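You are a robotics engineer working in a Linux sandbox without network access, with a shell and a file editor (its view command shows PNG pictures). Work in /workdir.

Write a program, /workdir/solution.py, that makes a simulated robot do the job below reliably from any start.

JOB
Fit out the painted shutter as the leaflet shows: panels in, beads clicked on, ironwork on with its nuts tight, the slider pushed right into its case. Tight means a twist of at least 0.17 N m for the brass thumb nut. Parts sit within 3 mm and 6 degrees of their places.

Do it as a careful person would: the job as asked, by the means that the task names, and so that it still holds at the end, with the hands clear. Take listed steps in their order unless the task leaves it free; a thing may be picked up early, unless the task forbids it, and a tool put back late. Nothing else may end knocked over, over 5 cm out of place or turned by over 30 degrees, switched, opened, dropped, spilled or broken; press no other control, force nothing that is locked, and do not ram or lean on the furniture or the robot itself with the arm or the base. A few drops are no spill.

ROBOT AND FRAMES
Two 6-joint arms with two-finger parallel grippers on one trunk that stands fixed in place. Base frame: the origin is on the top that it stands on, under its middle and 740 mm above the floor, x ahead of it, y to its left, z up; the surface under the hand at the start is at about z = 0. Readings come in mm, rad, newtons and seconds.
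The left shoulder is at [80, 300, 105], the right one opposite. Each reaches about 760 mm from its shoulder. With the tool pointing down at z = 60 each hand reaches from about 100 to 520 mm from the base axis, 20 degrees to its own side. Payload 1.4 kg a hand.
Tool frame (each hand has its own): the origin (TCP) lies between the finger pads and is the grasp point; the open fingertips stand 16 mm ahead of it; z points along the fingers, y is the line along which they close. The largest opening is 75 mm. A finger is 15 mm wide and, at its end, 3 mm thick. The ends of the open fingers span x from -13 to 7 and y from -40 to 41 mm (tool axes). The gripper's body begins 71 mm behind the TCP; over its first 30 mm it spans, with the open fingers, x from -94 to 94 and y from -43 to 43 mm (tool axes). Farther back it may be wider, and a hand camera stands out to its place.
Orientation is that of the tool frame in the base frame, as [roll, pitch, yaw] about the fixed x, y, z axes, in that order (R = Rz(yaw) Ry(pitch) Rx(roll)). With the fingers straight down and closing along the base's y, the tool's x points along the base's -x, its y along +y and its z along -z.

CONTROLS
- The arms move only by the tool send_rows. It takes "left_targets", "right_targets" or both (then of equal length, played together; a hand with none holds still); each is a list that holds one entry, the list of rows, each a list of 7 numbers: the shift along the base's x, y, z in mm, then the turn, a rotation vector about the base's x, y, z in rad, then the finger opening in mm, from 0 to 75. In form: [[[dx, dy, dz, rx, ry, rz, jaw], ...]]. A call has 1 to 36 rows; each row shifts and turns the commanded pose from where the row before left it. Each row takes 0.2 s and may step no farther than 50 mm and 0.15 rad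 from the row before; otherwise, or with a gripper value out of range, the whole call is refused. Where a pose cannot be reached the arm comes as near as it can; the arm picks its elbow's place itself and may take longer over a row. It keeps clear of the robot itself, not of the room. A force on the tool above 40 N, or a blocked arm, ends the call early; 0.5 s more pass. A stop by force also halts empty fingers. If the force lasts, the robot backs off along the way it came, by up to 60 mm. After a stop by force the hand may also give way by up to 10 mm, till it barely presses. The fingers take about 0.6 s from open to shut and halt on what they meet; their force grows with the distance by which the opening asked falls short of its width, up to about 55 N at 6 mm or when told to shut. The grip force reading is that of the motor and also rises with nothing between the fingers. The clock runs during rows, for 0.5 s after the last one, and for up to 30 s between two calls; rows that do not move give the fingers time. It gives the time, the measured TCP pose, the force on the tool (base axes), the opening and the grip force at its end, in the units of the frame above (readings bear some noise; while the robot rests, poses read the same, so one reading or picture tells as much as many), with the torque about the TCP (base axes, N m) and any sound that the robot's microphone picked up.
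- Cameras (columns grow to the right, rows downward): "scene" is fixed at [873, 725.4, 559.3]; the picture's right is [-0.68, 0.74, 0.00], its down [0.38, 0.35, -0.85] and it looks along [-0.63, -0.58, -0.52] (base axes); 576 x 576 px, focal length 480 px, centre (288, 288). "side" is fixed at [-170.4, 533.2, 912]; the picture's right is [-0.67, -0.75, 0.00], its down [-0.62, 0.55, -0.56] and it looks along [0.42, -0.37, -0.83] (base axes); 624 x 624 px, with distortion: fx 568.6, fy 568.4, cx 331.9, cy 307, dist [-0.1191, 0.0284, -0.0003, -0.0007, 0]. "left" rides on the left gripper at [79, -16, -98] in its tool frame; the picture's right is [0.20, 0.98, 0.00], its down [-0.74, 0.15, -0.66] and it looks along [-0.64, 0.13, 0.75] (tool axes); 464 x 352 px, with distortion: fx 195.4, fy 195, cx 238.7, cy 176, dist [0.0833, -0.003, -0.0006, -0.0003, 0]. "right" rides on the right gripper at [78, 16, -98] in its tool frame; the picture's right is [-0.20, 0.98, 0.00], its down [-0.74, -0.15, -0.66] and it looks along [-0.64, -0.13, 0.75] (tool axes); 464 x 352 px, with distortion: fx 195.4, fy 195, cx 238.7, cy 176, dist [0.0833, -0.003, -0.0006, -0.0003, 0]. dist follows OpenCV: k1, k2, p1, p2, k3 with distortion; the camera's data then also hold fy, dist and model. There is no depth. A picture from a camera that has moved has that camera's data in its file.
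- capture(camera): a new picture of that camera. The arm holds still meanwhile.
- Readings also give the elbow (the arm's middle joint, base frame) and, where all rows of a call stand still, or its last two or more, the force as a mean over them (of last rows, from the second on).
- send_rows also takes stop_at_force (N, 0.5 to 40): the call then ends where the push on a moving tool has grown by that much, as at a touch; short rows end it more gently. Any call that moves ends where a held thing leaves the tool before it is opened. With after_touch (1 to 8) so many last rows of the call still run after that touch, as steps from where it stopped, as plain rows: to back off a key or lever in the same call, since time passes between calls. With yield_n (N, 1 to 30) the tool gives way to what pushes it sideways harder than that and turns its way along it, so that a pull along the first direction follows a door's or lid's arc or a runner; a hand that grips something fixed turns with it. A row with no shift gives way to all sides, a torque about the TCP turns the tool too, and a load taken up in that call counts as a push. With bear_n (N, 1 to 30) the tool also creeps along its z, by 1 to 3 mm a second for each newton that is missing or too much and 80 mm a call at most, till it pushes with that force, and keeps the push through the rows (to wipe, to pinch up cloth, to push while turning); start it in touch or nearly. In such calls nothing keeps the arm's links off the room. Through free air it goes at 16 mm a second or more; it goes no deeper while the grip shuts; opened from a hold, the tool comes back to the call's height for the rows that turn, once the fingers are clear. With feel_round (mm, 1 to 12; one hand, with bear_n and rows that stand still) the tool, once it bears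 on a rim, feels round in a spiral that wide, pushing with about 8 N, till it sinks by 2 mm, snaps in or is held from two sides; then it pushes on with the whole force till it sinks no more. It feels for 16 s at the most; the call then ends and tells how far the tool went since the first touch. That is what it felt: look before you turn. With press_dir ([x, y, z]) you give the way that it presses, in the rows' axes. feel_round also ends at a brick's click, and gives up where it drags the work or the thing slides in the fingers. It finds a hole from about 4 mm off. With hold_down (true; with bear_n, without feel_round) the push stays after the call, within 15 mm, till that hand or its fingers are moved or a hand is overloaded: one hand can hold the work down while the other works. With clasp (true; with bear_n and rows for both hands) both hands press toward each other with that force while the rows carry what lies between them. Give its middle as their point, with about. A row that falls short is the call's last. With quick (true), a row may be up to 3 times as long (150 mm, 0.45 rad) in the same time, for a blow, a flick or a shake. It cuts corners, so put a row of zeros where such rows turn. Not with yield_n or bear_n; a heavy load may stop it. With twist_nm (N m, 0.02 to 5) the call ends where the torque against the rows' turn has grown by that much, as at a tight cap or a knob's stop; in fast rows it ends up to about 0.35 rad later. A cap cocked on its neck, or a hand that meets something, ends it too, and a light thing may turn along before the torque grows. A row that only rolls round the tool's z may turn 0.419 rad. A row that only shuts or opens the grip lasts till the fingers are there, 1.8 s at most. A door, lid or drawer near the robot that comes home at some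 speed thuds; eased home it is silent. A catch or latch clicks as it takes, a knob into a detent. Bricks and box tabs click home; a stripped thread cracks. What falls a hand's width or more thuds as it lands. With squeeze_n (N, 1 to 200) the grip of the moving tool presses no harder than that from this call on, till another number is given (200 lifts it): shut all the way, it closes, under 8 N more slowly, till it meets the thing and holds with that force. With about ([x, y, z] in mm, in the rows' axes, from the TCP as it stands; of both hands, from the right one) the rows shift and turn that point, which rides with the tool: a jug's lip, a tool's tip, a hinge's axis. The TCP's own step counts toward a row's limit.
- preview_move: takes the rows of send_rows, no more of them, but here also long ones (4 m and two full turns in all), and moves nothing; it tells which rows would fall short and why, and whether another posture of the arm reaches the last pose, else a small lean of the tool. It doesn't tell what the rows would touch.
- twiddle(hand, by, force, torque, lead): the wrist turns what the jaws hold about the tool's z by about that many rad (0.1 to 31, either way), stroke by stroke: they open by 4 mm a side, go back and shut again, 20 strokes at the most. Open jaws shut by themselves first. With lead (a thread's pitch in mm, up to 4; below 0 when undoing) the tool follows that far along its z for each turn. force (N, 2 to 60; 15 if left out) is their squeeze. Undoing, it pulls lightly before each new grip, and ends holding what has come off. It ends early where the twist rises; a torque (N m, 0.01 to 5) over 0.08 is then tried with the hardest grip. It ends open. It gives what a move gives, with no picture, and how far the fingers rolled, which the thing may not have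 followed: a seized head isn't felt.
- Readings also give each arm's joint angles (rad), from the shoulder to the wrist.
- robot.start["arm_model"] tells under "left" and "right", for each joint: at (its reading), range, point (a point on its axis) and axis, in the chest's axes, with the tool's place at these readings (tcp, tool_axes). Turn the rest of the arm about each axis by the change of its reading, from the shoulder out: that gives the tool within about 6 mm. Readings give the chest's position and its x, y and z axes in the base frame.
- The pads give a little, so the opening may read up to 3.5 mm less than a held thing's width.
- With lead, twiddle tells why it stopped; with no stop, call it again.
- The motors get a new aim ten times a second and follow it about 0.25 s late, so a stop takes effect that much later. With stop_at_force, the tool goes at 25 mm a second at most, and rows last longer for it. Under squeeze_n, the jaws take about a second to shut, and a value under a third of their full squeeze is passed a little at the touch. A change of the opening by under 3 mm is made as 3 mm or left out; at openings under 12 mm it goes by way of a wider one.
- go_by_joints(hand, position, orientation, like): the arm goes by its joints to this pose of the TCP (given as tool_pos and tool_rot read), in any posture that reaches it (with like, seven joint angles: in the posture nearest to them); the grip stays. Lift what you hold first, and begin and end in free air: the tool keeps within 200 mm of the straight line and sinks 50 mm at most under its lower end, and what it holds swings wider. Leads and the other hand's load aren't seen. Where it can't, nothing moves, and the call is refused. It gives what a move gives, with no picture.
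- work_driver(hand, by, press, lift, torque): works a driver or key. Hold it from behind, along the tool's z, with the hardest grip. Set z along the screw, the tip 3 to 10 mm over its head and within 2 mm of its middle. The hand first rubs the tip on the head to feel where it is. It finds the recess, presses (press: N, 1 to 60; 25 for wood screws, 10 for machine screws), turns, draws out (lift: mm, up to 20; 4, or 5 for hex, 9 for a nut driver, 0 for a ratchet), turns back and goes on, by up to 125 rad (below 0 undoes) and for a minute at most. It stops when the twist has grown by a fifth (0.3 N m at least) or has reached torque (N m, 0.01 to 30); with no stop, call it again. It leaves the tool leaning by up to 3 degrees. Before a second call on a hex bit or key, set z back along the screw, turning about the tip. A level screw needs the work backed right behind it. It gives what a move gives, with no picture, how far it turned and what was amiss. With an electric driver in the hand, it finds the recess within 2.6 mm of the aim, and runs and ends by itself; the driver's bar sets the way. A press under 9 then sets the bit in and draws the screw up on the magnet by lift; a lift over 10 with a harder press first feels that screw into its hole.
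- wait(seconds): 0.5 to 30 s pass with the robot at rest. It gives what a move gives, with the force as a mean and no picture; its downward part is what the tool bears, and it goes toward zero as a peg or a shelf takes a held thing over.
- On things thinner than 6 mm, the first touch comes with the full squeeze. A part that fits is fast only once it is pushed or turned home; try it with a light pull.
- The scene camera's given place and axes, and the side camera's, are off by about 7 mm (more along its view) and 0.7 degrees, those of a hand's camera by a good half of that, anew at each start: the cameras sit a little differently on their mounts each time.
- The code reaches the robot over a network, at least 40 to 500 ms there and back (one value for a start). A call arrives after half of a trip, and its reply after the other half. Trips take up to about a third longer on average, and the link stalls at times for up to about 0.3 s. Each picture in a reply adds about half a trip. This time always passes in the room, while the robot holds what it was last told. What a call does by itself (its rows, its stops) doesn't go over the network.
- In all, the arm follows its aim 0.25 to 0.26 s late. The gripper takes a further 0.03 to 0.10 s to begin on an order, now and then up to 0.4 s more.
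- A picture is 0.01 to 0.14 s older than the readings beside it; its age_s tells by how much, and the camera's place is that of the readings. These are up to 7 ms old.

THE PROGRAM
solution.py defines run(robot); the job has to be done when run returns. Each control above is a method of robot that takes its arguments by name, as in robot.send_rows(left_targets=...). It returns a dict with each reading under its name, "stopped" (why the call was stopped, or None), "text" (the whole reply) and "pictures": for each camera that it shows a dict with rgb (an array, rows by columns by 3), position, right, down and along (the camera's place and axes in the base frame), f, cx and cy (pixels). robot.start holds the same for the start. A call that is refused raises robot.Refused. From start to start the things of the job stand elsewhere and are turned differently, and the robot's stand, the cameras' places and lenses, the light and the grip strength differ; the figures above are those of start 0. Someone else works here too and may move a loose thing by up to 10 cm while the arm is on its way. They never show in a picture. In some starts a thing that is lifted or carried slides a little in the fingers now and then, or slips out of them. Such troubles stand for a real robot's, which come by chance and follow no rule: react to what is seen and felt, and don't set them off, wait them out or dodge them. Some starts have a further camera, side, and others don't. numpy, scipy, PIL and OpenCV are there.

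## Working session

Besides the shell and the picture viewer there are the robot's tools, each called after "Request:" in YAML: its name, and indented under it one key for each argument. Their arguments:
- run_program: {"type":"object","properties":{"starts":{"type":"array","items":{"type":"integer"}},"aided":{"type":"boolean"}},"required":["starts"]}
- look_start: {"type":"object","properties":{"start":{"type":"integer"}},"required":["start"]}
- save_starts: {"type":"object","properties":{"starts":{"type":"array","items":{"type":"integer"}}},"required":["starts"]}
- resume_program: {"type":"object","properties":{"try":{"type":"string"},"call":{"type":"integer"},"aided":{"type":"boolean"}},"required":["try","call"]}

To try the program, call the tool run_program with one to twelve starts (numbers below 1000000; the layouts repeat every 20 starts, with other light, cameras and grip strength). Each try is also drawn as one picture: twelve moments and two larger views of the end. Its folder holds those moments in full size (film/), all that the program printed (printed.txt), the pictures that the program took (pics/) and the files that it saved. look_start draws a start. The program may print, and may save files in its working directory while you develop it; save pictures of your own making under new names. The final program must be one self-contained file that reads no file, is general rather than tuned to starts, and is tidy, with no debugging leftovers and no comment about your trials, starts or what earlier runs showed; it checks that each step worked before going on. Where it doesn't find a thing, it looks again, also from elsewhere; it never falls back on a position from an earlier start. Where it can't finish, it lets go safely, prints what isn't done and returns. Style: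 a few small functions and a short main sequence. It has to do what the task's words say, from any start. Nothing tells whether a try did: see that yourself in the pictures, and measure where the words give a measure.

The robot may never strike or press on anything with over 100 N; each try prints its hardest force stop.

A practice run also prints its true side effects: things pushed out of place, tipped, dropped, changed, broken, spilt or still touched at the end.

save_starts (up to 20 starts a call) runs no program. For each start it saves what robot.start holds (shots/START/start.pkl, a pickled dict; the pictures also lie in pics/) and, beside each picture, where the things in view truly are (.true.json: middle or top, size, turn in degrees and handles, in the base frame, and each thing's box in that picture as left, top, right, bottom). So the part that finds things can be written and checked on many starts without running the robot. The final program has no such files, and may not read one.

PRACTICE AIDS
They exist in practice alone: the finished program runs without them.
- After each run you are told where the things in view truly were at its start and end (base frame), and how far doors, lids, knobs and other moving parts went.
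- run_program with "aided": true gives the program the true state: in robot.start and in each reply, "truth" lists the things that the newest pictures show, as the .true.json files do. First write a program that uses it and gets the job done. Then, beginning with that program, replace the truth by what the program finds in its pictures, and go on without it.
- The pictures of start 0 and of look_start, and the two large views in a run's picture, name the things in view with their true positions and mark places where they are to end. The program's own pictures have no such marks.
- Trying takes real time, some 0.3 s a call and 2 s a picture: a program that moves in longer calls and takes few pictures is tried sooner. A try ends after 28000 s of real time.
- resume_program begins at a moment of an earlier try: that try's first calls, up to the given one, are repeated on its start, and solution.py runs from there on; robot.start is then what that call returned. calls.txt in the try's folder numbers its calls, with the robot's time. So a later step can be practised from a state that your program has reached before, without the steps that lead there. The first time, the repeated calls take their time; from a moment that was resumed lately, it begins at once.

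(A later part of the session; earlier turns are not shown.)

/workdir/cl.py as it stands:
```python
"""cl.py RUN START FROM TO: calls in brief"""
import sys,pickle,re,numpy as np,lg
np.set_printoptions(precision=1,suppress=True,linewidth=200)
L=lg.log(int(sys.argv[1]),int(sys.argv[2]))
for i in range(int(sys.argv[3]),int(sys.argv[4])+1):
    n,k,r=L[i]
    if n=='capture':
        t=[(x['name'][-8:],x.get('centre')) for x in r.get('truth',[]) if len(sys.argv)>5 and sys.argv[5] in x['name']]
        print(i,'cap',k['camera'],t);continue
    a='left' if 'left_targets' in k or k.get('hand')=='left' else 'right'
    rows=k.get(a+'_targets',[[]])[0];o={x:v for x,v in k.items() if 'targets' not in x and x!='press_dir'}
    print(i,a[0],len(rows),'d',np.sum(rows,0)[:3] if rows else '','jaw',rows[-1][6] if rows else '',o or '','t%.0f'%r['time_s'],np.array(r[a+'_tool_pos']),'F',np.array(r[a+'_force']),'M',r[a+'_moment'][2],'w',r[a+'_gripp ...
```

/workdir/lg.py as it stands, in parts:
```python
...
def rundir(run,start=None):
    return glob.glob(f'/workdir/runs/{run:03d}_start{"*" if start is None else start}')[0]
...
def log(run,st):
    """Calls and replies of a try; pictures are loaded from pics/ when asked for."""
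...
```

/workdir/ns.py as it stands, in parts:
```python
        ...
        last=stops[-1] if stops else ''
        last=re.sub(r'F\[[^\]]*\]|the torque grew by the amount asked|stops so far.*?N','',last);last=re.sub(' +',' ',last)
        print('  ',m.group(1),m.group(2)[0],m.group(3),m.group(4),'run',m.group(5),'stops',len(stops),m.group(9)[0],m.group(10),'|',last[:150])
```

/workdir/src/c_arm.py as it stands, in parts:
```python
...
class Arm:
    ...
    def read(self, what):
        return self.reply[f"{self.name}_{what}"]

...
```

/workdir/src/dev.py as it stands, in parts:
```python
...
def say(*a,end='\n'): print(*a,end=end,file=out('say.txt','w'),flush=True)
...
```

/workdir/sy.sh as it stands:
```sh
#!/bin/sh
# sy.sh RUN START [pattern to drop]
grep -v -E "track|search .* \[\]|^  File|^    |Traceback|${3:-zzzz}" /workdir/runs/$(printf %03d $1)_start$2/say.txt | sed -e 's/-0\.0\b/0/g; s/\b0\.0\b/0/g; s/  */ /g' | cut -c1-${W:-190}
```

```bash
cd /workdir && W=200 ./sy.sh 10 15 | sed -n '/^nut 1613/,$p' | sed 's/the torque grew by the amount asked/TQ/' | head -42; python cl.py 10 15 1634 1645
```

```text
nut 1613 right tilt 0 cost 0.4 (159.9 -412.9 9.0 0 0 0) -> (-93.0 -45.0 39.7 0 0 80.0)
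 confirm 1616 0.79 (1.5 -1.6 -0.1 0 0 -0.3) 0.00
 confirm 1618 0.69 (0.3 -0.5 0 0 0 -0.8) 0.00
 at grip (0 -0.2 1.0 0 -0.1 -0.2) width 22.4 (-0.1 -0.5 0.7 0.1 -0.1 -0.2)
 SLID (-1.5 0.1 3.9 0 -1.7 0) 0.48 0.64
 hover 1633 (-0.2 0.3 12.7 0.3 0.2 0.1)
 in? 1636 (0.5 -1.3 6.8 -0.7 -0.3 -0.1) F[-2. 0.7 11.1] w22.4 
 stroke 34 1 
 stop 1 0.01 (-0.7 -0.5 -0.5 0.3 -0.2 -0.3) F[1.4 1.4 0.7] w0.0 
 stop 2 -0.01 (-0.9 -0.5 0.8 0.5 -0.5 -0.1) F[0.1 0.5 1.5] w0.0 
 stop 3 0.02 (-0.3 0 1.2 0.6 -0.2 -0.4) F[0.8 0.5 0. ] w0.0 strokes 3 False {''}
 TROUBLE 1657 it does not sit fast in its place F[-0.4 0.4 -1.2] w75.0 
 locate 0.49 1666 nut 3 0.41 0.19 0.00 (-221.5 -45.7 0.6 0.1 1.7 65.2)
nut 1666 right tilt 2 cost 0.6 (-221.5 -45.7 0.6 0.1 1.7 65.2) -> (-93.0 -45.0 39.7 0 0 140.0)
 confirm 1669 0.15 (-1.2 -0.2 0 0 0 0.2) 0.00
 TROUBLE 1669 it lies otherwise than it seemed F[ 0.8 -1.8 -0.8] w75.0 
 locate 0.66 1678 nut 2 0.52 0.55 0.43 (-225.8 -53.5 17.2 -93.3 -153.9 0.2)
nut 1678 left tilt 25 cost 13.6 (-225.8 -53.5 17.2 -93.3 -153.9 0.2) -> (-99.5 -240.0 25.1 79.5 79.5 62.1)
 confirm 1680 0.61 (0.1 3.7 -2.4 -0.2 0 -2.1) 0.00
 confirm 1682 0.56 (0 0.4 0 0 0 0.2) 0.00
 at grip (0.2 0 -12.3 0.6 -0.8 0.2) TROUBLE 1685 the hand does not get to it F[-1.3 1.4 4.8] w35.8 stops so far: 1, the hardest at 49 N / row 2: the force on the tool passed its limit at 49 N (the rea
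 locate 0.79 1693 nut 2 0.54 0.47 0.79 (-222.9 -51.6 19.0 90.2 155.4 0.5)
nut 1693 right tilt 1 cost 9.9 (-222.9 -51.6 19.0 90.2 155.4 0.5) -> (-90.0 -240.0 28.6 127.3 127.3 0)
 confirm 1696 0.83 (-0.3 1.0 0 0 0 -0.2) 0.00
 confirm 1698 0.80 (0.1 -0.2 0 0 0 0.9) 0.00
 at grip (-0.3 -1.0 0.2 -0.2 0 0.4) width 22.4 (-0.7 -0.6 0.9 -0.2 0.3 0.5)
 set down 1706 (-0.4 0 0.8 0.2 -0.1 -0.1) F[-0.6 -1.5 0.8] w22.4 stops so far: 1, the hardest at 49 N / row 1: FORCE
 locate 0.79 1716 nut 3 0.79 0.46 0.47 0.77 (-90.2 -240.5 28.4 179.8 -4.3 -0.4)
nut 1716 right tilt 0 cost 5.4 (-90.2 -240.5 28.4 179.8 -4.3 -0.4) -> (-90.0 -240.0 28.6 127.3 127.3 0)
 confirm 1718 0.83 (-0.3 0 0 0 0 1.0) 0.00
 confirm 1720 0.79 (-0.2 -0.1 0 0 0 0.2) 0.00
 at grip (0.2 -0.1 -0.8 -0.1 0.1 0) width 22.7 (0.4 -0.3 -0.5 0 0.2 -0.1)
 set down 1728 (0.2 -0.4 0.1 -0.3 0.4 -0.1) F[ 0.1 -1.6 1.5] w22.7 stops so far: 1, the hardest at 49 N / row 1: FORCE
 locate 0.81 1738 nut 3 0.81 0.49 0.80 0.79 (-90.9 -239.1 28.3 179.4 -2.3 0.1)
nut 1738 right tilt 1 cost 5.4 (-90.9 -239.1 28.3 179.4 -2.3 0.1) -> (-90.0 -240.0 28.6 127.3 127.3 0)
 confirm 1740 0.81 (0.2 -0.2 0 0.1 0 0.7) 0.00
 confirm 1742 0.74 (0 0.1 0 0.1 0 1.6) 0.00
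 at grip (-0.5 0.3 -0.7 -0.2 0.2 0.2) width 22.7 (-0.3 0.3 -0.6 -0.1 0.2 0.3)
 set down 1750 (0.1 0.1 0.7 -0.1 0.2 -0.2) F[-0.5 -0.4 0. ] w22.7 stops so far: 1, the hardest at 49 N / row 1: FORCE
 locate 0.80 1760 nut 3 0.45 0.80 0.54 0.77 (-90.2 -239.1 28.2 179.7 -0.1 0.2)
nut 1760 right tilt 0 cost 5.4 (-90.2 -239.1 28.2 179.7 -0.1 0.2) -> (-90.0 -240.0 28.6 127.3 127.3 0)
 confirm 1762 0.81 (0.2 0.1 0 0.1 0 1.5) 0.00
1634 r 1 d [ 0.1  0.1 -4.3] jaw 0.0 {'stop_at_force': 12} t2351 [192.9  58.1  78.9] F [ 0.4  0.8 -0.3] M 0.03 w 22.4 g 53.3  
1635 r 1 d [ 0.3  0.  -8.3] jaw 0.0 {'stop_at_force': 14} t2352 [194.3  58.2  76.1] F [-1.7  0.  11.2] M -0.01 w 22.4 g 53.0  
1636 r 6 d [0. 0. 0.] jaw 0.0 {'bear_n': 10} t2354 [194.4  58.2  76.1] F [-2.   0.7 11.1] M 0.01 w 22.4 g 53.1  
1637 r 6 d [0. 0. 0.] jaw 0.0 {'bear_n': 1} t2356 [194.7  58.5  76.6] F [ 0.2 -1.6  2.9] M -0.01 w 22.4 g 52.9  
1638 r 12 d [-2.8 -0.5 -6.5] jaw 0.0 {'squeeze_n': 45, 'twist_nm': 0.1, 'quick': True} t2359 [183.8  59.   75.9] F [-0.7  0.6 14. ] M -0.03 w 22.1 g 53.0  
1639 r 13 d [-0.2 -0.1 -0.8] jaw 36.0 {'quick': True} t2363 [191.1  58.1  66.8] F [0.2 1.5 0.9] M -0.02 w 36.1 g 0.0  
1640 r 13 d [ 0.5 -0.5  2.5] jaw 0.0 {'squeeze_n': 45, 'twist_nm': 0.1, 'quick': True} t2367 [191.8  56.8  69.9] F [1.4 1.4 0.7] M 0.01 w 0.0 g 26.2  
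1641 r 14 d [ 0.   0.3 -0.1] jaw 36.0 {'quick': True} t2370 [191.6  56.7  69.7] F [ 0.9  1.  -0.5] M -0.01 w 36.1 g 0.0  
1642 r 2 d [ 0.1  1.2 -0.4] jaw 36.0  t2371 [192.2  57.6  70.1] F [ 0.7 -0.8 -0.5] M -0.01 w 36.1 g 0.0  
1643 r 2 d [-0.5  0.3 -0.8] jaw 36.0  t2372 [191.5  59.   69.7] F [-0.3 -1.   0.1] M -0.02 w 36.1 g 0.0  
1644 r 2 d [ 0.2 -1.1 -0.4] jaw 36.0  t2373 [192.3  58.3  69.1] F [ 0.2 -0.3  0.1] M 0.0 w 36.1 g 0.2  
1645 r 1 d [0. 0. 0.] jaw 0.0 {'squeeze_n': 200} t2374 [191.6  57.7  68.9] F [0.5 1.  0. ] M -0.01 w 0.0 g 40.8  
```

```bash
cd /workdir && cat src/a_model.py | sed -n 95,266p
```

```text
class Shape:
    """Convex solids, each (corners, material), and upright holes, each (x, y, radius), in its plate."""

    def __init__(self, solids, holes=()):
        self.solids, self.holes = solids, holes
        self.corners = np.vstack([corners for corners, _ in solids])
        self.materials = np.array([material for _, material in solids])
        planes, first, ends, faces = [], [], [], []
        for corners, _ in solids:
            hull = ConvexHull(corners)
            sides, face = np.unique(hull.equations.round(4) + 0., axis=0, return_inverse=True)
            first.append(sum(map(len, planes)))
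            planes.append(sides)
            face = face.ravel() + first[-1]
            for (f, k), g in np.ndenumerate(hull.neighbors):
                if g > f and face[f] != face[g]:
                    ends.append(corners[np.delete(hull.simplices[f], k)])
                    faces.append((face[f], face[g]))
        self.planes, self.first = np.vstack(planes), np.array(first)
        self.ends, self.faces = np.array(ends), np.array(faces)
        self.radius = norm(self.corners, axis=1).max()
        self.middle = (self.corners.min(0) + self.corners.max(0)) / 2
        skin = np.linspace(self.ends[:, 0], self.ends[:, 1], 15).reshape(-1, 3)
        self.skin = skin[np.unique((skin // 9).astype(int), axis=0, return_index=True)[1]]

    def hit(self, eye, rays):
        """Multiple of each ray at which it first meets the shape, and the material and the normal there."""
        slope = (rays @ self.planes[:, :3].T + 1e-12).astype(np.float32)
        t = -(self.planes[:, :3] @ eye + self.planes[:, 3]).astype(np.float32) / slope
        enter = np.maximum.reduceat(np.where(slope < 0, t, -1e9), self.first, 1)
        leave = np.minimum.reduceat(np.where(slope > 0, t, 1e9), self.first, 1)
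        enter[(enter > leave) | (enter < 0)] = 1e9
        depth = enter.min(1)
        return depth, self.materials[enter.argmin(1)], self.planes[abs(t - depth[:, None]).argmin(1), :3]

    def distance(self, points):
        heights = (points @ self.planes[:, :3].T + self.planes[:, 3]).astype(np.float32)
        return np.maximum.reduceat(heights, self.first, 1).min(1)


STUDS = [(88.3, 125), (88.3, -125), (-93, 175), (-93, 15), (-93, -45)]
PINS = [(88.3, 151), (88.3, 99), (88.3, -99), (88.3, -151), (-77, -165), (-109, -165)]


def shutter_shape():
    """The frame with its rebates, tongues, studs and pins, on its board on the bench."""
    solids = []
    for zs, x, y in (((TOP - 10, TOP), 46, 55.8), ((BOARD, TOP - 10), 37.4, 47.4)):
        solids += [(box((s * x, s * 125), (-200, 200), zs), RED) for s in (1, -1)]
        solids += [(box((-x, x), ys, zs), RED) for ys in ((-200, -85 - y), (y - 85, 85 - y), (85 + y, 200))]
    for middle, s in itertools.product((85, -85), (1, -1)):
        solids += [(box((s * 47.6, s * 52.4), (middle - 58.5, middle + 58.5), (TOP, TOP + 4.8)), PLY),
                   (box((-29.7, 29.7), (middle + s * 57.6, middle + s * 62.4), (TOP, TOP + 4.8)), PLY),
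                   (box((s * 85, s * 137), (2 * middle, 2.5 * middle), (BOARD, BOARD + 10)), PLY)]
    solids += [(rod((x, y, TOP), (x, y, TOP + 13.5), 2.7, 8), STEEL) for x, y in STUDS]
    solids += [(rod((x, y, TOP), (x, y, TOP + 6.6), 2.1, 8), STEEL) for x, y in PINS]
    return Shape(solids + [(box((-149.7, 229.2), (-449, 449), (0, BOARD)), PLY),
                           (box((-900, 900), (-1500, 1500), (-50, 0)), BENCH)])


def bead_shape(length):
    return Shape([(box((.4 - length / 2, length / 2 - .4), (-8.55, 8.55), (.6, 13.1)), TEAL)])


BOW = [(-57, 0, 6), (-40, 0, 25), (-20, 0, 36.8), (20, 0, 36.8), (40, 0, 25), (57, 0, 6)]
SHUTTER = shutter_shape()
SHAPES = {
    "panel": Shape([(box((-54.9, 54.9), (-45, 45), (1.2, 9.3)), ORANGE),
                    (box((-30, 30), (-20.2, 20.2), (9.3, 20.5)), ORANGE)]),
    "long bead": bead_shape(138),
    "short bead": bead_shape(80),
    "hinge": Shape([(box((-36, 36), (-37, 22), (0, PLATE)), BLACK), (box((-25, 25), (22, 29), (0, PLATE)), BLACK),
                    (rod((-25, 29.6, 7.6), (25, 29.6, 7.6), 7.3), BLACK)],
                   [(0, -14.8, 3.6), (26, -14.8, 3), (-26, -14.8, 3)]),
    "case": Shape([(box((-84, 84), (-22, 22), (0, 3.4)), BLACK),
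                   (box((-29, 84), (-8.6, 8.6), (3.4, 18)), BLACK)],
                  [(-69, 0, 3.7), (51, 16, 3.1), (51, -16, 3.1)]),
    "handle": Shape([(box((s * 52, s * 95), (-13, 13), (0, PLATE)), BLACK) for s in (1, -1)]
                    + [(rod(a, b, 5.1, 12), BLACK) for a, b in zip(BOW, BOW[1:])],
                    [(80, 0, 3.6), (-80, 0, 3.6)]),
    "nut": Shape([(rod((0, 0, 8), (0, 0, 19.6), 11.7, 24), BRASS), (rod((0, 0, 0), (0, 0, 8), 7.5), BRASS),
                  (rod((0, 0, -.1), (0, 0, 19.7), 2.7, 12), ANY)]),
    "slider": Shape([(box((-62, 62), (-5, 5), (0, 10)), STEEL),
                     (np.vstack([rod((-41.5, 0, 20.7), (-41.5, 0, 31), 7.8),
                                 rod((-41.5, 0, 31), (-41.5, 0, 33.6), 5.2)]), BRASS)]),
}
# The leaflet's steps, in order: each kind of part with its places.
STEPS = {
    "panel": [spot(0, y, TOP - 10, 90) for y in (85, -85)],
    "long bead": [spot(x, y, TOP, 90) for y in (85, -85) for x in (50, -50)],
    "short bead": [spot(0, y, TOP) for y in (-145, -25, 25, 145)],
    "hinge": [spot(103.1, y, TOP, -90) for y in (-125, 125)],
    "case": [spot(-93, -114, TOP, -90)],
    "handle": [spot(-93, 95, TOP, -90)],
    "nut": [spot(x, y, TOP + PLATE) for x, y in STUDS],
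    "slider": [spot(-93, -150, TOP + 3.8, -90)],
}
UP, OUTSIDE = np.array([0., 0, 1]), np.array([0., -1, 0])
# For each kind: the side it comes from, how far from its place it first meets something, and how far when it is in.
ENTRIES = {"panel": (UP, 11, 0), "long bead": (UP, 5, 0), "short bead": (UP, 13.5, 0), "hinge": (UP, 13.5, 0),
           "case": (UP, 13.5, 0), "handle": (UP, 13.5, 0), "nut": (UP, 10.5, 4.2), "slider": (OUTSIDE, 110.5, 0)}
TWO_WAY = ("panel", "long bead", "short bead", "handle", "nut")    # alike after half a turn
# The stances in which parts may lie besides upright, as degrees of roll about their x.
ROLLS = {"long bead": (90, -90, 180), "short bead": (90, -90, 180), "handle": (102,), "nut": (62, 90, 180),
         "slider": (82, -82)}


def rolled(kind, degrees):
    return shift(*SHAPES[kind].middle) @ turn(0, np.radians(degrees)) @ shift(*-SHAPES[kind].middle)


def laid(kind, roll):
    """A part's pose when it is rolled so and touches the level 0."""
    corners = SHAPES[kind].corners
    return shift(0, 0, corners[:, 2].min() - carry(rolled(kind, roll), corners)[:, 2].min()) @ rolled(kind, roll)


def stance(kind, pose):
    """The roll of the stance that is nearest to a pose."""
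    return max((0, *ROLLS.get(kind, ())), key=lambda roll: (pose @ rolled(kind, -roll))[2, 2])


def variants(kind, pose):
    """The poses in which a part is the same as in this one."""
    turns = range(0, 360, 20) if kind == "nut" else (0, 180) if kind in TWO_WAY else [0]
    return [pose @ spot(0, 0, 0, degrees) for degrees in turns]


def nearest_alike(kind, pose, other):
    """Of the poses that look like this one, the nearest to another.

    A bead's groove is too faint to see; where all else is even, the bead is taken to have tipped outward.
    """
    alike = variants(kind, pose) + (variants(kind, pose @ rolled(kind, 180)) if "bead" in kind else [])
    return max(alike, key=lambda p: np.trace(p[:3, :3].T @ other[:3, :3]) + .3 * p[:2, 2] @ unit(p[:2, 3]))


def way_to_go(kind, pose, place):
    """How far a part is from its place along its way in; infinite where it is off that way."""
    out, miss = ENTRIES[kind][0], (pose - place)[:3, 3]
    askew = min(norm(to_vector(inv(p) @ pose)[3:]) for p in variants(kind, place))
    return miss @ out if norm(np.cross(miss, out)) < 4.5 and askew < .25 else np.inf


def entered(kind, pose, place):
    return way_to_go(kind, pose, place) < ENTRIES[kind][1] - 2


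class Trouble(Exception):
    """A step did not work out."""


class Part:
    """A part where it is believed to be; a held part's pose is relative to the tool."""

    def __init__(self, kind, pose, score=0.):
        self.kind, self.shape, self.pose, self.score = kind, SHAPES[kind], pose, score
        self.fitted = self.whole = self.sure = self.studied = False

    def middle(self):
        return carry(self.pose, self.shape.middle)

    def level(self):
        return (self.pose @ rolled(self.kind, -stance(self.kind, self.pose)))[2, 2] > np.cos(.04)

    def overlaps(self, other):
        return any(p.shape.distance(carry(inv(p.pose) @ q.pose, .7 * q.shape.skin + .3 * q.shape.middle)).min() < 0
                   for p, q in ((self, other), (other, self)))
```

```bash
cd /workdir && cat > t30.py <<'E'
import lg,numpy as np,re,sys
np.set_printoptions(precision=1,suppress=True,linewidth=200)
run=int(sys.argv[1])
for st in map(int,sys.argv[2:]):
    L=lg.log(run,st);t=open(lg.rundir(run,st)+'/say.txt').read()
    for m in re.finditer(r'in\? (\d+) \(([^)]*)\)[^\n]*\n  stroke',t):
        n=int(m.group(1));a='left' if 'left_targets' in L[n][1] else 'right'
        p0=np.array(L[n][2][a+'_tool_pos']);s='%2d %4d %s'%(st,n,' '.join(m.group(2).split()[:3]).ljust(14))
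        p=np.array(L[n+1][2][a+'_tool_pos']);exp=p+np.sum(L[n+2][1][a+'_targets'][0],0)[:3]
        r=L[n+2][2]
        s+=' | dev %s F %s M %s w%.1f %s'%(np.array(r[a+'_tool_pos'])-exp,np.array(r[a+'_force']),r[a+'_moment'],r[a+'_gripper_width'],(r['stopped'] or '')[11:17])
        print(re.sub(' +',' ',s))
E
python t30.py 10 0 15 1 2 5 16
```

```text
 0 520 -0.8 0.4 5.1 | dev [-0.5 -0.2 2.5] F [-1. -1.9 11.4] M [0.0, 0.1, 0.04] w22.3 
 0 643 0.5 -0.2 5.2 | dev [-1.6 -0.4 2.1] F [ 1.5 -0.4 7.7] M [-0.07, -0.14, 0.03] w22.3 
 0 778 -1.2 -0.0 6.5 | dev [1.7 0.2 2.1] F [-1. -2. 13.2] M [0.04, 0.11, 0.02] w22.6 
 0 878 -0.2 -1.0 5.1 | dev [-4.5 0.9 2.1] F [-1.2 0.9 9.1] M [-0.04, -0.02, 0.03] w22.3 
15 521 -0.4 0.6 5.3 | dev [-0.2 0.3 1.6] F [-1.6 0. 2.4] M [-0.21, -0.32, -0.04] w22.7 row 13
15 657 -0.2 -1.3 4.9 | dev [-2.1 1.4 1.2] F [0.7 0.7 7.6] M [-0.1, 0.02, 0.02] w22.7 
15 835 0.1 -0.3 6.1 | dev [-0.5 0.2 1.9] F [ 1.1 0.1 10. ] M [0.03, -0.06, 0.03] w22.4 
15 1496 -0.3 -0.5 4.9 | dev [-0.6 -0.5 1.4] F [-0.6 -1.2 8.4] M [0.1, 0.06, 0.03] w22.7 
15 1636 0.5 -1.3 6.8 | dev [-8.1 1. 5.8] F [-0.7 0.6 14. ] M [0.02, -0.05, -0.03] w22.1 
 1 665 0.0 0.5 5.7 | dev [-1.9 -0.9 5.5] F [ 0.3 -0.5 3.1] M [-0.08, 0.0, -0.04] w22.6 row 8 
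 1 862 0.4 -1.5 5.7 | dev [-2.3 0.8 2.2] F [ 2.7 -1.3 9. ] M [-0.1, 0.66, 0.0] w22.9 
 1 1052 -0.4 1.0 6.2 | dev [-0.6 -1. 1.2] F [-0.5 -0.8 4.8] M [-0.1, 0.18, 0.01] w22.3 
 1 1187 0.6 -0.5 5.8 | dev [-1.7 -0.5 2.1] F [ 1.7 -2.1 10.1] M [-0.14, 0.03, 0.02] w22.3 
 1 1331 0.6 -0.2 6.8 | dev [-0.9 -1.1 2.5] F [-0.3 -1.5 9.3] M [-0.24, -0.06, 0.01] w22.2 
 2 572 -2.0 0.2 6.1 | dev [0.2 1.4 2.1] F [-0.5 -0.9 10.4] M [-0.22, 0.07, 0.08] w22.4 
 2 772 0.3 -0.0 5.8 | dev [-2.5 0.3 1.7] F [-0.8 0.7 8.6] M [-0.21, 0.0, 0.05] w22.4 
 2 1000 0.0 0.4 6.8 | dev [-0.5 -0.4 2.4] F [-2.8 -2.6 15.7] M [-0.08, 0.17, 0.04] w22.4 
 2 1109 0.2 0.2 5.2 | dev [-0.8 0. 2. ] F [-0.8 0.6 6.6] M [0.01, -0.07, 0.03] w22.4 
 2 1238 0.3 -1.2 7.1 | dev [-3.1 1.5 2.1] F [-0.6 -2.6 0.4] M [0.14, -0.03, 0.0] w22.4 row 11
 5 565 -0.4 0.3 5.7 | dev [-1.3 0.5 2. ] F [-0.7 -0.1 7.3] M [-0.09, -0.32, 0.01] w22.0 
 5 666 0.8 0.0 6.0 | dev [-0.1 1.2 1.8] F [ 0.5 -0.6 8.2] M [-0.03, 0.21, 0.02] w22.4 
 5 762 -0.2 0.2 6.3 | dev [-0.9 -0.4 2.2] F [-0.1 -0.7 9.6] M [-0.04, -0.13, 0.03] w22.8 
 5 908 -0.7 0.1 6.7 | dev [-0. 0.3 2.2] F [ 1. -3.7 11.5] M [0.05, 0.22, 0.01] w22.8 
 5 1065 0.1 -0.3 6.9 | dev [-0.6 0.4 2.5] F [-0.5 -1.7 12.7] M [-0.22, -0.11, 0.06] w22.0 
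16 627 0.2 -1.4 5.6 | dev [0.8 1.1 1.3] F [-0.2 -1.6 7.5] M [0.05, 0.19, 0.01] w22.5 
16 746 -0.2 -0.3 5.6 | dev [-1.6 0.5 2.4] F [ 0.3 -1.3 9.4] M [-0.05, -0.22, 0.06] w22.1 
16 869 -0.6 1.5 5.6 | dev [7.2 5.8 3.2] F [0.8 1.5 2.7] M [-0.26, -0.11, -0.02] w22.7 row 4 
16 1002 0.4 -0.2 5.9 | dev [-1.6 0.8 3.1] F [-1. -1.5 0. ] M [-0.03, 0.04, -0.04] w22.3 row 10
16 1163 -0.1 1.5 5.3 | dev [-0.5 6.8 4. ] F [0. 1.2 2.1] M [0.18, -0.12, 0.0] w22.1 row 4 
```

```bash
cd /workdir && W=200 ./sy.sh 10 19 | sed -n '/^nut 700/,/^nut 721/p'; python cl.py 10 19 709 716; W=200 ./sy.sh 10 19 | sed -n '/result 1213/,$p' | head -50; ls runs/010_start19/film
```

```text
nut 700 right tilt 0 cost 0.4 (144.1 -417.8 9.0 0 0 -0.2) -> (88.3 -125.0 39.7 0 0 40.0)
 confirm 704 0.79 (0.2 -1.7 -0.1 0 0 -0.4) 0.00
 confirm 706 0.75 (0.1 -0.8 0 0 0 0.7) 0.00
 at grip (0.1 -0.9 -0.6 -0.1 0 -0.1) width 22.4 (0.1 -0.9 -0.6 -0.1 0 -0.1)
 TROUBLE 714 it slipped out of the fingers F[-2.3 -0.1 -0.9] w0.0 row 6: the held thing left the tool
 locate 0.79 721 nut 3 0.79 0.34 0.27 0.00 (149.2 -291.0 8.0 0.9 -0.8 -0.4)
nut 721 right tilt 1 cost 0.4 (149.2 -291.0 8.0 0.9 -0.8 -0.4) -> (88.3 -125.0 39.7 0 0 20.0)
709 r 2 d [0.9 0.2 1.5] jaw 36.0  t1187 [ 474.1 -352.4   34.4] F [-0.7 -0.9 -0.4] M 0.01 w 35.7 g 0.1  
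710 r 2 d [-2.7  0.1 -0.4] jaw 36.0  t1188 [ 470.8 -352.6   32.7] F [-0.3  0.1 -0.1] M -0.01 w 35.7 g 0.1  
711 r 2 d [0.6 0.3 1.3] jaw 36.0  t1189 [ 472.3 -352.3   34.6] F [-1.   0.7  0.2] M 0.0 w 35.7 g 0.0  
712 r 1 d [0. 0. 0.] jaw 0.0  t1190 [ 472.3 -352.3   34.6] F [0.2 0.9 1.6] M -0.01 w 22.4 g 53.5  
713 r 2 d [-0.   0.1 30. ] jaw 0.0  t1191 [ 471.4 -352.    62.1] F [ 0.6  0.4 -0.8] M 0.03 w 22.4 g 53.9  
714 r 9 d [-57.2 295.   34.6] jaw 0.0  t1193 [ 465.2 -164.2   85. ] F [-2.3 -0.1 -0.9] M -0.03 w 0.0 g 41.6 stopped in row 6 (right hand): the held thing left 
715 r 2 d [ 0.  -0.2 30. ] jaw 0.0  t1194 [ 465.2 -163.6  114. ] F [-1.2 -0.2 -0.6] M -0.01 w 0.0 g 41.5  
716 r 8 d [  0.4 -45.3  -7.6] jaw 75.0  t1196 [ 464.3 -210.5  106.4] F [ 2.1  1.  -0.2] M 0.04 w 75.1 g 0.2  
 result 1213 0.68 1.00 (-0.4 0.7 0.1 0 0 0)
 locate 0.71 1219 nut 3 0.41 0.37 0.32 0.33 (27.4 -485.2 19.8 -173.1 8.2 -0.7)
nut 1219 right tilt 7 cost 5.7 (27.4 -485.2 19.8 -173.1 8.2 -0.7) -> (0 -400.0 28.6 68.9 166.3 0)
 confirm 1221 0.80 (-0.4 -0.6 0.1 -5.0 0 -0.3) 0.00
 confirm 1223 0.77 (-0.1 -0.1 0 0 0 0.6) 0.00
 at grip (-0.7 0.8 -0.2 0.2 -0.2 0.4) width 22.4 (-0.5 0.5 -0.1 0.2 -0.2 0.4)
 set down 1231 (0.6 -1.3 0.9 0 -0.1 0.1) F[2.1 1.5 9.5] w22.4 
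 locate 0.76 1242 nut 3 0.75 0.54 0.75 0.76 (-0.3 -400.2 27.5 -64.8 -166.5 -1.3)
nut 1242 right tilt 2 cost 5.6 (-0.3 -400.2 27.5 -64.8 -166.5 -1.3) -> (0 -400.0 28.6 68.9 166.3 0)
 confirm 1244 0.82 (1.6 0.4 0 0 0 0.4) 0.00
 confirm 1246 0.81 (0.2 -0.1 -0.1 0 -0.1 0.6) 0.00
 at grip (0.2 -0.1 -0.7 -0.1 -0.2 -0.2) width 22.4 (0 0.4 0 0 0.1 0.1)
 set down 1254 (0.1 0.1 0.4 0 -0.2 0.1) F[-0.7 1.1 0.5] w22.4 row 1: FORCE
 locate 0.80 1264 nut 3 0.76 0.57 0.30 0.80 (0.4 -401.6 27.4 -70.0 -164.4 -1.0)
nut 1264 right tilt 1 cost 5.6 (0.4 -401.6 27.4 -70.0 -164.4 -1.0) -> (0 -400.0 28.6 68.9 166.3 0)
 confirm 1266 0.77 (1.3 0.6 0 0 0 -1.0) 0.00
 confirm 1268 0.81 (0.3 -0.1 0 0 0 0.4) 0.00
 at grip (0.1 -0.2 -0.5 0.3 0 -0.2) width 22.4 (0.2 0 -0.4 0.3 0 -0.3)
 set down 1278 (0.9 -1.1 1.7 -0.2 0.1 -0.2) F[0.6 1.8 6.1] w22.4 
 locate 0.78 1288 nut 3 0.78 0.62 0.68 0.78 (-1.0 -400.5 27.5 -64.7 -165.9 -1.3)
nut 1288 right tilt 2 cost 5.6 (-1.0 -400.5 27.5 -64.7 -165.9 -1.3) -> (0 -400.0 28.6 68.9 166.3 0)
 confirm 1290 0.77 (1.5 0.4 0 0.1 0 -2.0) 0.00
 confirm 1292 0.79 (0.2 -0.1 0 0 -0.1 -0.1) 0.00
 at grip (-0.9 -0.1 -0.6 0.2 -0.3 -0.2) width 22.4 (-0.6 0 -0.5 0.2 -0.3 -0.2)
 set down 1300 (0.5 -0.3 1.1 0.2 -0.1 0.3) F[0.7 0.4 6.4] w22.4 
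 locate 0.79 1311 nut 3 0.78 0.71 0.78 0.79 (-0.3 -401.8 27.5 -67.4 -165.5 -1.2)
nut 1311 right tilt 1 cost 5.6 (-0.3 -401.8 27.5 -67.4 -165.5 -1.2) -> (0 -400.0 28.6 68.9 166.3 0)
 confirm 1313 0.79 (1.5 0.3 0 0.1 0 -1.8) 0.00
 confirm 1315 0.80 (0.2 0.1 0 0 0 0.2) 0.00
 at grip (-0.6 -0.1 1.0 0 0.2 -0.1) width 22.4 (-0.9 -0.5 0.8 0 0 -0.1)
 set down 1327 (-0.6 -1.1 1.5 0 0 0.3) F[-0.5 1.5 7.2] w22.4 
 locate 0.79 1338 nut 3 0.53 0.71 0.50 0.79 (0 -402.1 27.5 -67.7 -165.1 -1.8)
nut 1338 right tilt 2 cost 5.6 (0 -402.1 27.5 -67.7 -165.1 -1.8) -> (0 -400.0 28.6 68.9 166.3 0)
 confirm 1340 0.80 (1.5 0.7 0 0.1 0 -2.6) 0.00
 confirm 1342 0.82 (0.1 0 0 0 -0.1 -0.1) 0.00
 at grip (0.1 0.6 0 -0.2 0.1 -0.2) width 22.4 (-0.2 0.8 0.1 -0.2 0.2 -0.3)
 set down 1353 (-0.3 -0.8 1.2 0.1 0.1 0.1) F[ 1.3 -0.6 5.6] w22.4 
 locate 0.81 1364 nut 3 0.61 0.80 0.80 0.81 (0.3 -401.7 27.7 -67.3 -165.5 -1.6)
nut 1364 right tilt 2 cost 5.6 (0.3 -401.7 27.7 -67.3 -165.5 -1.6) -> (0 -400.0 28.6 68.9 166.3 0)
 confirm 1366 0.80 (1.5 0.1 0 0.1 0 -2.5) 0.00
 confirm 1368 0.81 (-0.1 0.2 0 0 -0.1 1.1) 0.00
 at grip (0.3 0.8 0.6 -0.1 -0.5 -0.4) width 22.4 (0.1 1.2 1.2 -0.1 -0.1 -0.1)
 set down 1376 (0.3 0.3 1.1 0 -0.1 0.1) F[-1.1 0. 0.3] w22.4 row 1: FORCE
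 locate 0.79 1386 nut 3 0.66 0.50 0.74 0.79 (0.2 -400.7 27.6 -64.2 -166.7 -0.9)
nut 1386 right tilt 1 cost 5.6 (0.2 -400.7 27.6 -64.2 -166.7 -0.9) -> (0 -400.0 28.6 68.9 166.3 0)
 confirm 1388 0.78 (1.4 0.5 0 0 0 0.1) 0.00
 confirm 1390 0.81 (0.3 -0.1 0 0 0 0.8) 0.00
 at grip (-0.3 -0.7 0 -0.1 -0.2 0) width 22.4 (-0.4 -0.6 -0.1 0.2 0.2 -0.1)
 set down 1403 (0.5 1.1 1.3 0 -0.1 0.1) F[0.3 0.6 6.2] w22.4 
 locate 0.81 1414 nut 3 0.78 0.67 0.24 0.81 (0.9 -400.8 27.4 -67.6 -165.3 -2.1)
00_0s.png
01_104s.png
02_206s.png
03_317s.png
04_492s.png
05_963s.png
06_1187s.png
07_1625s.png
08_2000s.png
09_2470s.png
10_3407s.png
11_3677s.png
```

```bash
cd /workdir && W=170 ./sy.sh 10 18 | sed -n '/^hinge/,/^nut 993/p' | sed 's/went since the first touch/went/' | head -75
```

```text
hinge 389 left tilt 20 cost 0.4 (154.5 287.6 9.0 0 0 -89.6) -> (103.1 -125.0 36.7 0 0 -90.0)
 confirm 393 0.75 (-1.9 1.5 -0.3 0 -0.1 0.1) 0.00
 confirm 395 0.78 (-1.1 -1.0 -0.2 -0.1 0 0.2) 0.00
 at grip (0 0.8 -0.1 -0.4 0.1 0.2) width 14.9 (0.3 0.4 -0.9 -0.2 0.1 -0.1)
 SLID (-3.5 -0.3 2.4 -2.7 0 1.4) 0.26 0.53
 hover 413 (0.3 -0.1 15.8 0 -0.1 0)
 in? 416 (0.3 -1.6 8.9 -0.4 0 0.1) F[1.3 0.3 7.2] w14.6 
 in? 417 (5.6 -10.0 7.4 2.4 0.4 -0.9) F[1.7 3.7 7. ] w14.6 went: [0.3, -0.6, 0.5]
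 in? 419 (3.2 -4.6 5.5 -0.7 -0.8 1.0) F[3.1 2.1 9.8] w14.6 
 hover 433 (0 1.7 18.0 0.5 -0.2 -0.2)
 in? 436 (1.8 -2.2 4.9 -0.3 -1.0 0.3) F[0.8 2. 8.5] w14.4 
 in? 437 (8.1 -14.4 5.0 3.8 -1.1 0.5) F[2. 2.2 6.7] w14.6 went: [-0.6, 0.3, 2.0]
 in? 439 (1.8 -2.1 3.5 -1.1 -0.8 0.4) F[ 5.3 -0.3 10.9] w14.6 
 hover 453 (-2.0 -0.5 12.8 -0.3 0.3 0)
 in? 456 (0.8 -2.3 3.7 0.1 -1.2 0.1) F[ 1.9 -0.3 10.4] w14.6 
 in? 457 (6.1 -9.9 3.9 3.8 0.3 -1.0) F[ 4.7 2.7 10.1] w14.6 went: [0.1, -0.5, 1.8]
 in? 459 (1.7 -1.4 2.4 -0.1 -0.9 0.6) F[1.3 2.7 8.3] w14.6 
 result 466 0.05 1.00 (0.4 1.2 0.1 0 0 0.5)
 result 473 0.21 1.00 (-1.4 -1.4 -0.1 -0.2 -0.1 -0.7)
 TROUBLE 473 it does not sit fast in its place F[1.6 1.3 0.8] w74.9 
 locate 0.34 480 hinge 3 0.34 0.28 0.29 0.33 (94.4 -123.6 42.4 -13.4 7.4 -92.3)
hinge 480 left tilt 20 cost 0.4 (179.9 384.4 8.9 0.1 0 91.9) -> (103.1 -125.0 36.7 0 0 -90.0)
 confirm 483 0.83 (1.3 0.4 0 0 -0.2 0) 0.00
 confirm 485 0.75 (1.7 0.4 -0.4 0 -0.1 0.4) 0.00
 at grip (0.5 -0.2 -0.1 -0.3 -0.1 -0.2) width 14.9 (0.6 -0.4 -0.3 -0.2 0 -0.1)
 SLID (-0.3 -0.3 1.3 -2.0 1.7 1.2) 0.39 0.62
 hover 507 (-1.9 1.3 14.5 0.1 0.6 -0.1)
 in? 510 (-0.2 -3.6 11.7 -0.1 -0.4 -0.1) F[-1.2 -0.2 7.3] w14.6 
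 in? 511 (-3.9 2.2 10.1 -1.2 0.4 0.5) F[-0.5 1. 5.9] w14.6 went: [-0.1, -0.4, -1.9]
 in? 513 (-0.4 -3.9 9.8 -0.6 -0.5 0) F[-1.1 0.5 5.7] w14.6 
 hover 529 (-0.8 0.6 15.4 -0.3 0 0.2)
 in? 532 (2.3 -2.5 5.9 -0.4 -1.1 0.2) F[ 0.6 0. 11.9] w14.6 
 TROUBLE 533 it slipped out of the fingers F[-1. 1. -0.6] w0.0 went: [12.4, 2.6, -4.3] / row 6: the held thing left the tool
 locate 0.38 541 hinge 3 0.31 0.36 0.38 0.17 (175.6 -108.9 12.2 -1.8 1.7 -178.9)
hinge 541 left tilt 29 cost 1.3 (175.6 -108.9 12.2 -1.8 1.7 -178.9) -> (103.1 -125.0 36.7 0 0 -90.0)
 confirm 544 0.11 (-0.8 0.2 -0.1 -0.1 0.1 -3.7) 0.00
 TROUBLE 544 it lies otherwise than it seemed F[-1.5 1.1 -1.4] w74.9 
 locate 0.35 551 hinge 3 0.35 0.31 0.32 0.34 (176.0 -119.0 10.3 -0.3 -1.4 -0.4)
 search 580 hinge 65 0.53 (-265.8 118.1 0 0 0 -179.5)
 locate 0.18 585 hinge 2 0.12 0.11 0.09 0.18 (-265.2 121.3 -1.1 -1.9 -1.1 -177.5)
 search 613 hinge 65 0.55 (-266.1 117.7 0 0 0 -179.6)
 locate 0.16 619 hinge 2 0.12 0.13 0.07 0.16 (-264.4 120.1 -0.6 1.1 1.1 -91.5)
 search 650 hinge 65 0.56 (-266.2 117.5 0 0 0 179.4)
 locate 0.16 655 hinge 2 0.10 0.09 0.08 0.16 (-265.6 120.1 -1.5 1.1 0.8 1.4)
 search 684 hinge 65 0.58 (-266.1 117.9 0 0 0 179.9)
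 locate 0.18 690 hinge 2 0.12 0.08 0.11 0.18 (-265.2 120.0 -1.2 -3.0 -0.9 -178.3)
 search 721 hinge 65 0.54 (-266.2 117.6 0 0 0 179.5)
 locate 0.16 727 hinge 2 0.11 0.09 0.10 0.16 (-265.4 116.8 -1.3 2.0 0.9 -93.3)
FAILED hinge 0 it was not found
 search 742 hinge 65 0.51 (143.2 -138.7 36.7 0 0 88.8)
 locate 0.42 749 hinge 3 0.42 0.40 0.42 0.27 (163.7 -146.3 18.7 2.2 1.8 -179.1)
hinge 749 left tilt 31 cost 1.0 (163.7 -146.3 18.7 2.2 1.8 -179.1) -> (103.1 125.0 36.7 0 0 -90.0)
 confirm 752 0.14 (-8.1 -0.8 -0.1 0 0.1 -2.7) 0.00
 TROUBLE 752 it lies otherwise than it seemed F[-2.1 2. -0.6] w74.9 
 locate 0.35 762 hinge 3 0.35 0.34 0.34 0.32 (176.8 -127.8 20.3 -18.1 0.2 177.6)
 search 772 hinge 65 0.54 (-265.7 117.6 0 0 0 -179.0)
 locate 0.16 777 hinge 2 0.14 0.11 0.09 0.16 (-265.6 120.9 -1.3 -2.8 -0.8 -177.3)
 search 791 hinge 65 0.52 (142.7 -138.6 36.7 0 0 89.0)
 locate 0.33 798 hinge 3 0.30 0.32 0.33 0.30 (163.5 -91.6 11.8 -1.4 1.1 -89.9)
 search 806 hinge 65 0.55 (-265.8 117.6 0 0 0 -179.2)
 locate 0.17 811 hinge 2 0.15 0.14 0.12 0.17 (-265.4 120.8 -0.8 1.0 1.0 0.2)
 search 840 hinge 65 0.50 (-265.9 118.4 0 0 0 -179.3)
 locate 0.16 845 hinge 2 0.12 0.09 0.12 0.16 (-265.5 120.9 -0.6 0.3 1.2 0)
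 search 874 hinge 65 0.57 (-265.9 117.4 0 0 0 -179.9)
 locate 0.22 880 hinge 2 0.15 0.09 0.09 0.22 (-264.6 119.3 -0.2 1.1 1.3 -91.0)
FAILED hinge 1 it was not found
case 881 left tilt 25 cost 0.8 (185.3 -103.9 9.0 0 0 -90.0) -> (-93.0 -114.0 36.7 0 0 -90.0)
 confirm 884 0.18 (-0.4 0.3 -0.2 -0.1 0.1 0.9) 0.32
 TROUBLE 884 it lies otherwise than it seemed F[-0.3 -0.4 0.2] w74.9 
 locate 0.46 891 case 3 0.39 0.45 0.36 0.46 (186.1 -103.9 9.1 -0.1 0.5 -90.0)
case 891 left tilt 40 cost 1.8 (186.1 -103.9 9.1 -0.1 0.5 -90.0) -> (-93.0 -114.0 36.7 0 0 -90.0)
 confirm 893 0.18 (-0.4 -0.4 -0.1 0 0.1 -2.6) 0.00
 TROUBLE 893 it lies otherwise than it seemed F[-2.4 1.4 -1.2] w74.9 
 locate 0.47 900 case 3 0.38 0.46 0.31 0.47 (185.9 -104.1 9.3 0.1 0.3 -89.9)
case 900 right tilt 40 cost 1.8 (185.9 -104.1 9.3 0.1 0.3 -89.9) -> (-93.0 -114.0 36.7 0 0 -90.0)
```

```bash
cd /workdir && W=150 ./sy.sh 10 17 | sed -n '/^hinge/,/TROUBLE 567/p' | sed 's/went since the first touch/went/; s/stops so far.*//' | head -60
```

```text
hinge 381 right tilt 30 cost 1.0 (153.4 321.4 9.0 0 0 68.3) -> (103.1 -125.0 36.7 0 0 -90.0)
 confirm 385 0.77 (-0.2 -1.7 -0.1 0.1 -0.2 0.2) 0.00
 confirm 387 0.74 (-0.3 -0.5 0.1 0 -0.1 0) 0.00
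 at grip (-0.2 -0.4 0.7 0 -0.2 0.1) width 15.0 (-0.4 0.6 0.4 -0.2 -0.3 0)
 hover 406 (0.3 -0.1 15.4 0.2 -0.2 0.1)
 in? 409 (0.6 -0.7 -0.7 0 0 0) F[1.1 1.4 5.9] w15.0 
 result 415 0.74 1.00 (-0.1 -0.3 0.1 0 -0.4 -0.3)
hinge 415 left tilt 40 cost 1.8 (185.8 435.3 9.0 0 0 67.6) -> (103.1 125.0 36.7 0 0 -90.0)
 confirm 418 0.77 (-0.2 1.4 -0.1 0 -0.1 0.3) 0.00
 confirm 420 0.78 (0.4 -0.5 0.2 0 -0.1 -0.3) 0.00
 at grip (0 -0.4 0.2 0.1 -0.1 0) width 15.0 (-0.6 0 -0.5 0 -0.4 0.3)
 hover 437 (-0.8 -0.8 14.5 -0.3 0.2 -0.1)
 in? 440 (6.7 0.2 1.4 -0.3 -2.5 -0.3) F[0.3 1.5 7.4] w14.6 
 in? 441 (9.9 0.3 -0.4 1.2 -2.5 1.8) F[-0.2 2.1 5.2] w14.6 went: [0.8, -1.4, -1.4] / 
 in? 443 (8.5 1.9 -0.9 0.9 -1.8 -1.8) F[ 3.2 -2.2 7.5] w14.6 
 hover 455 (0.2 0.4 15.1 0.3 0.2 0)
 in? 458 (7.6 0.4 -0.2 -0.3 -2.9 -0.3) F[2.8 0.6 6.8] w14.6 
 in? 459 (5.1 1.5 -3.4 -0.9 -5.4 1.1) F[ 2.2 -1. 8. ] w14.6 went: [2.7, 3.4, -2.8] / 
 in? 461 (3.8 4.1 -3.3 1.2 -0.7 0.2) F[ 1.6 -0.2 8.7] w14.6 
 hover 473 (-1.4 -0.1 14.4 -0.1 0.1 -0.4)
 in? 476 (0.5 -3.0 -3.9 -0.1 -1.1 -0.1) F[-2.8 4.3 4.9] w14.6 
 in? 477 (1.1 -3.6 -4.8 0 -3.8 -0.9) F[-2.7 3.5 5. ] w14.6 went: [-0.1, -0.2, -0.3] / 
 in? 479 (-0.3 -1.8 -4.6 -0.2 0 -0.3) F[-3.8 1.9 5.4] w14.6 
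 hover 492 (0.9 0.6 16.6 -0.1 0.2 0)
 in? 495 (7.6 0.2 0.6 0 -2.1 -0.3) F[ 1.3 -0.6 5.1] w14.6 
 in? 496 (12.2 6.3 -5.1 1.0 -6.2 1.0) F[ 0.1 -0.5 -0.5] w14.6 went: [7.9, -1.6, -5.8] / 
 in? 498 (2.6 1.9 -4.4 0.5 -0.6 0.2) F[1.4 2.2 8.8] w14.6 
 hover 513 (-0.8 1.1 13.6 0.2 0.1 -0.2)
 in? 516 (5.9 1.8 -4.8 0.3 -2.4 -1.1) F[1.1 0.3 3.6] w14.6 
 TROUBLE 517 it slipped out of the fingers F[-1.3 1.2 -0.9] w0.0 went: [0.8, 1.9, -10.6] / 
 locate 0.43 525 hinge 3 0.43 0.21 0.36 0.15 (196.7 -55.2 11.8 1.1 0.5 180.0)
hinge 525 right tilt 10 cost 2.6 (196.7 -55.2 11.8 1.1 0.5 180.0) -> (103.1 125.0 36.7 0 0 -90.0)
 confirm 527 0.06 (-3.4 1.2 0.1 0 0 0.1) 0.00
 TROUBLE 527 it lies otherwise than it seemed F[-2.2 0.2 -1.1] w75.0 
 locate 0.52 534 hinge 3 0.38 0.39 0.31 0.52 (199.6 -57.2 10.1 -4.8 0.9 179.6)
hinge 534 right tilt 26 cost 1.0 (199.6 -57.2 10.1 -4.8 0.9 179.6) -> (103.1 125.0 36.7 0 0 -90.0)
 confirm 536 0.10 (-0.6 -1.0 1.6 0.4 -3.0 0.8) 0.00
 TROUBLE 536 it lies otherwise than it seemed F[-2.7 0. -0.3] w75.0 
 locate 0.52 543 hinge 3 0.28 0.30 0.27 0.52 (203.8 -57.4 7.9 -0.4 -0.9 179.2)
hinge 543 right tilt 15 cost 1.9 (203.8 -57.4 7.9 -0.4 -0.9 179.2) -> (103.1 125.0 36.7 0 0 -90.0)
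 confirm 545 0.37 (0.2 1.0 0 0 0 0) 0.00
 confirm 547 0.17 (1.7 -0.4 0 0 0 -1.4) 0.00
 TROUBLE 547 it lies otherwise than it seemed F[-0.8 0.1 0.1] w26.9 
 locate 0.49 554 hinge 3 0.26 0.25 0.26 0.49 (203.6 -57.3 8.4 -0.8 -0.6 179.2)
hinge 554 right tilt 30 cost 3.5 (203.6 -57.3 8.4 -0.8 -0.6 179.2) -> (103.1 125.0 36.7 0 0 -90.0)
 confirm 556 0.24 (3.4 -0.2 0 0 0 0.3) 0.00
 TROUBLE 556 it lies otherwise than it seemed F[1.6 0.4 0.4] w74.6 
 locate 0.51 563 hinge 3 0.31 0.23 0.27 0.51 (203.5 -57.4 8.4 -0.7 0 179.0)
hinge 563 right tilt 15 cost 4.1 (203.5 -57.4 8.4 -0.7 0 179.0) -> (103.1 125.0 36.7 0 0 -90.0)
 confirm 565 0.35 (0.4 0.4 0 0 0 -0.6) 0.00
 confirm 567 0.15 (1.5 0.4 0 0 0 0) 0.00
 TROUBLE 567 it lies otherwise than it seemed F[-0.1 0.4 0.6] w27.6 
hinge 574 right tilt 30 cost 5.4 (203.4 -57.4 8.7 -0.7 0 179.2) -> (103.1 125.0 36.7 0 0 -90.0)
 confirm 576 0.21 (2.8 -0.3 0 0 0 0.6) 0.00
 TROUBLE 576 it lies otherwise than it seemed F[1.4 0.6 0.4] w75.0 
 locate 0.48 583 hinge 3 0.28 0.27 0.32 0.48 (203.6 -57.6 8.5 -0.4 0.5 178.9)
hinge 583 right tilt 15 cost 6.1 (203.6 -57.6 8.5 -0.4 0.5 178.9) -> (103.1 125.0 36.7 0 0 -90.0)
 confirm 585 0.34 (0.3 0.1 0 0 0 -0.4) 0.00
 confirm 587 0.20 (1.5 0.1 0 0 0 0.3) 0.00
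 TROUBLE 587 it lies otherwise than it seemed F[0.4 0.9 0. ] w26.7 
```

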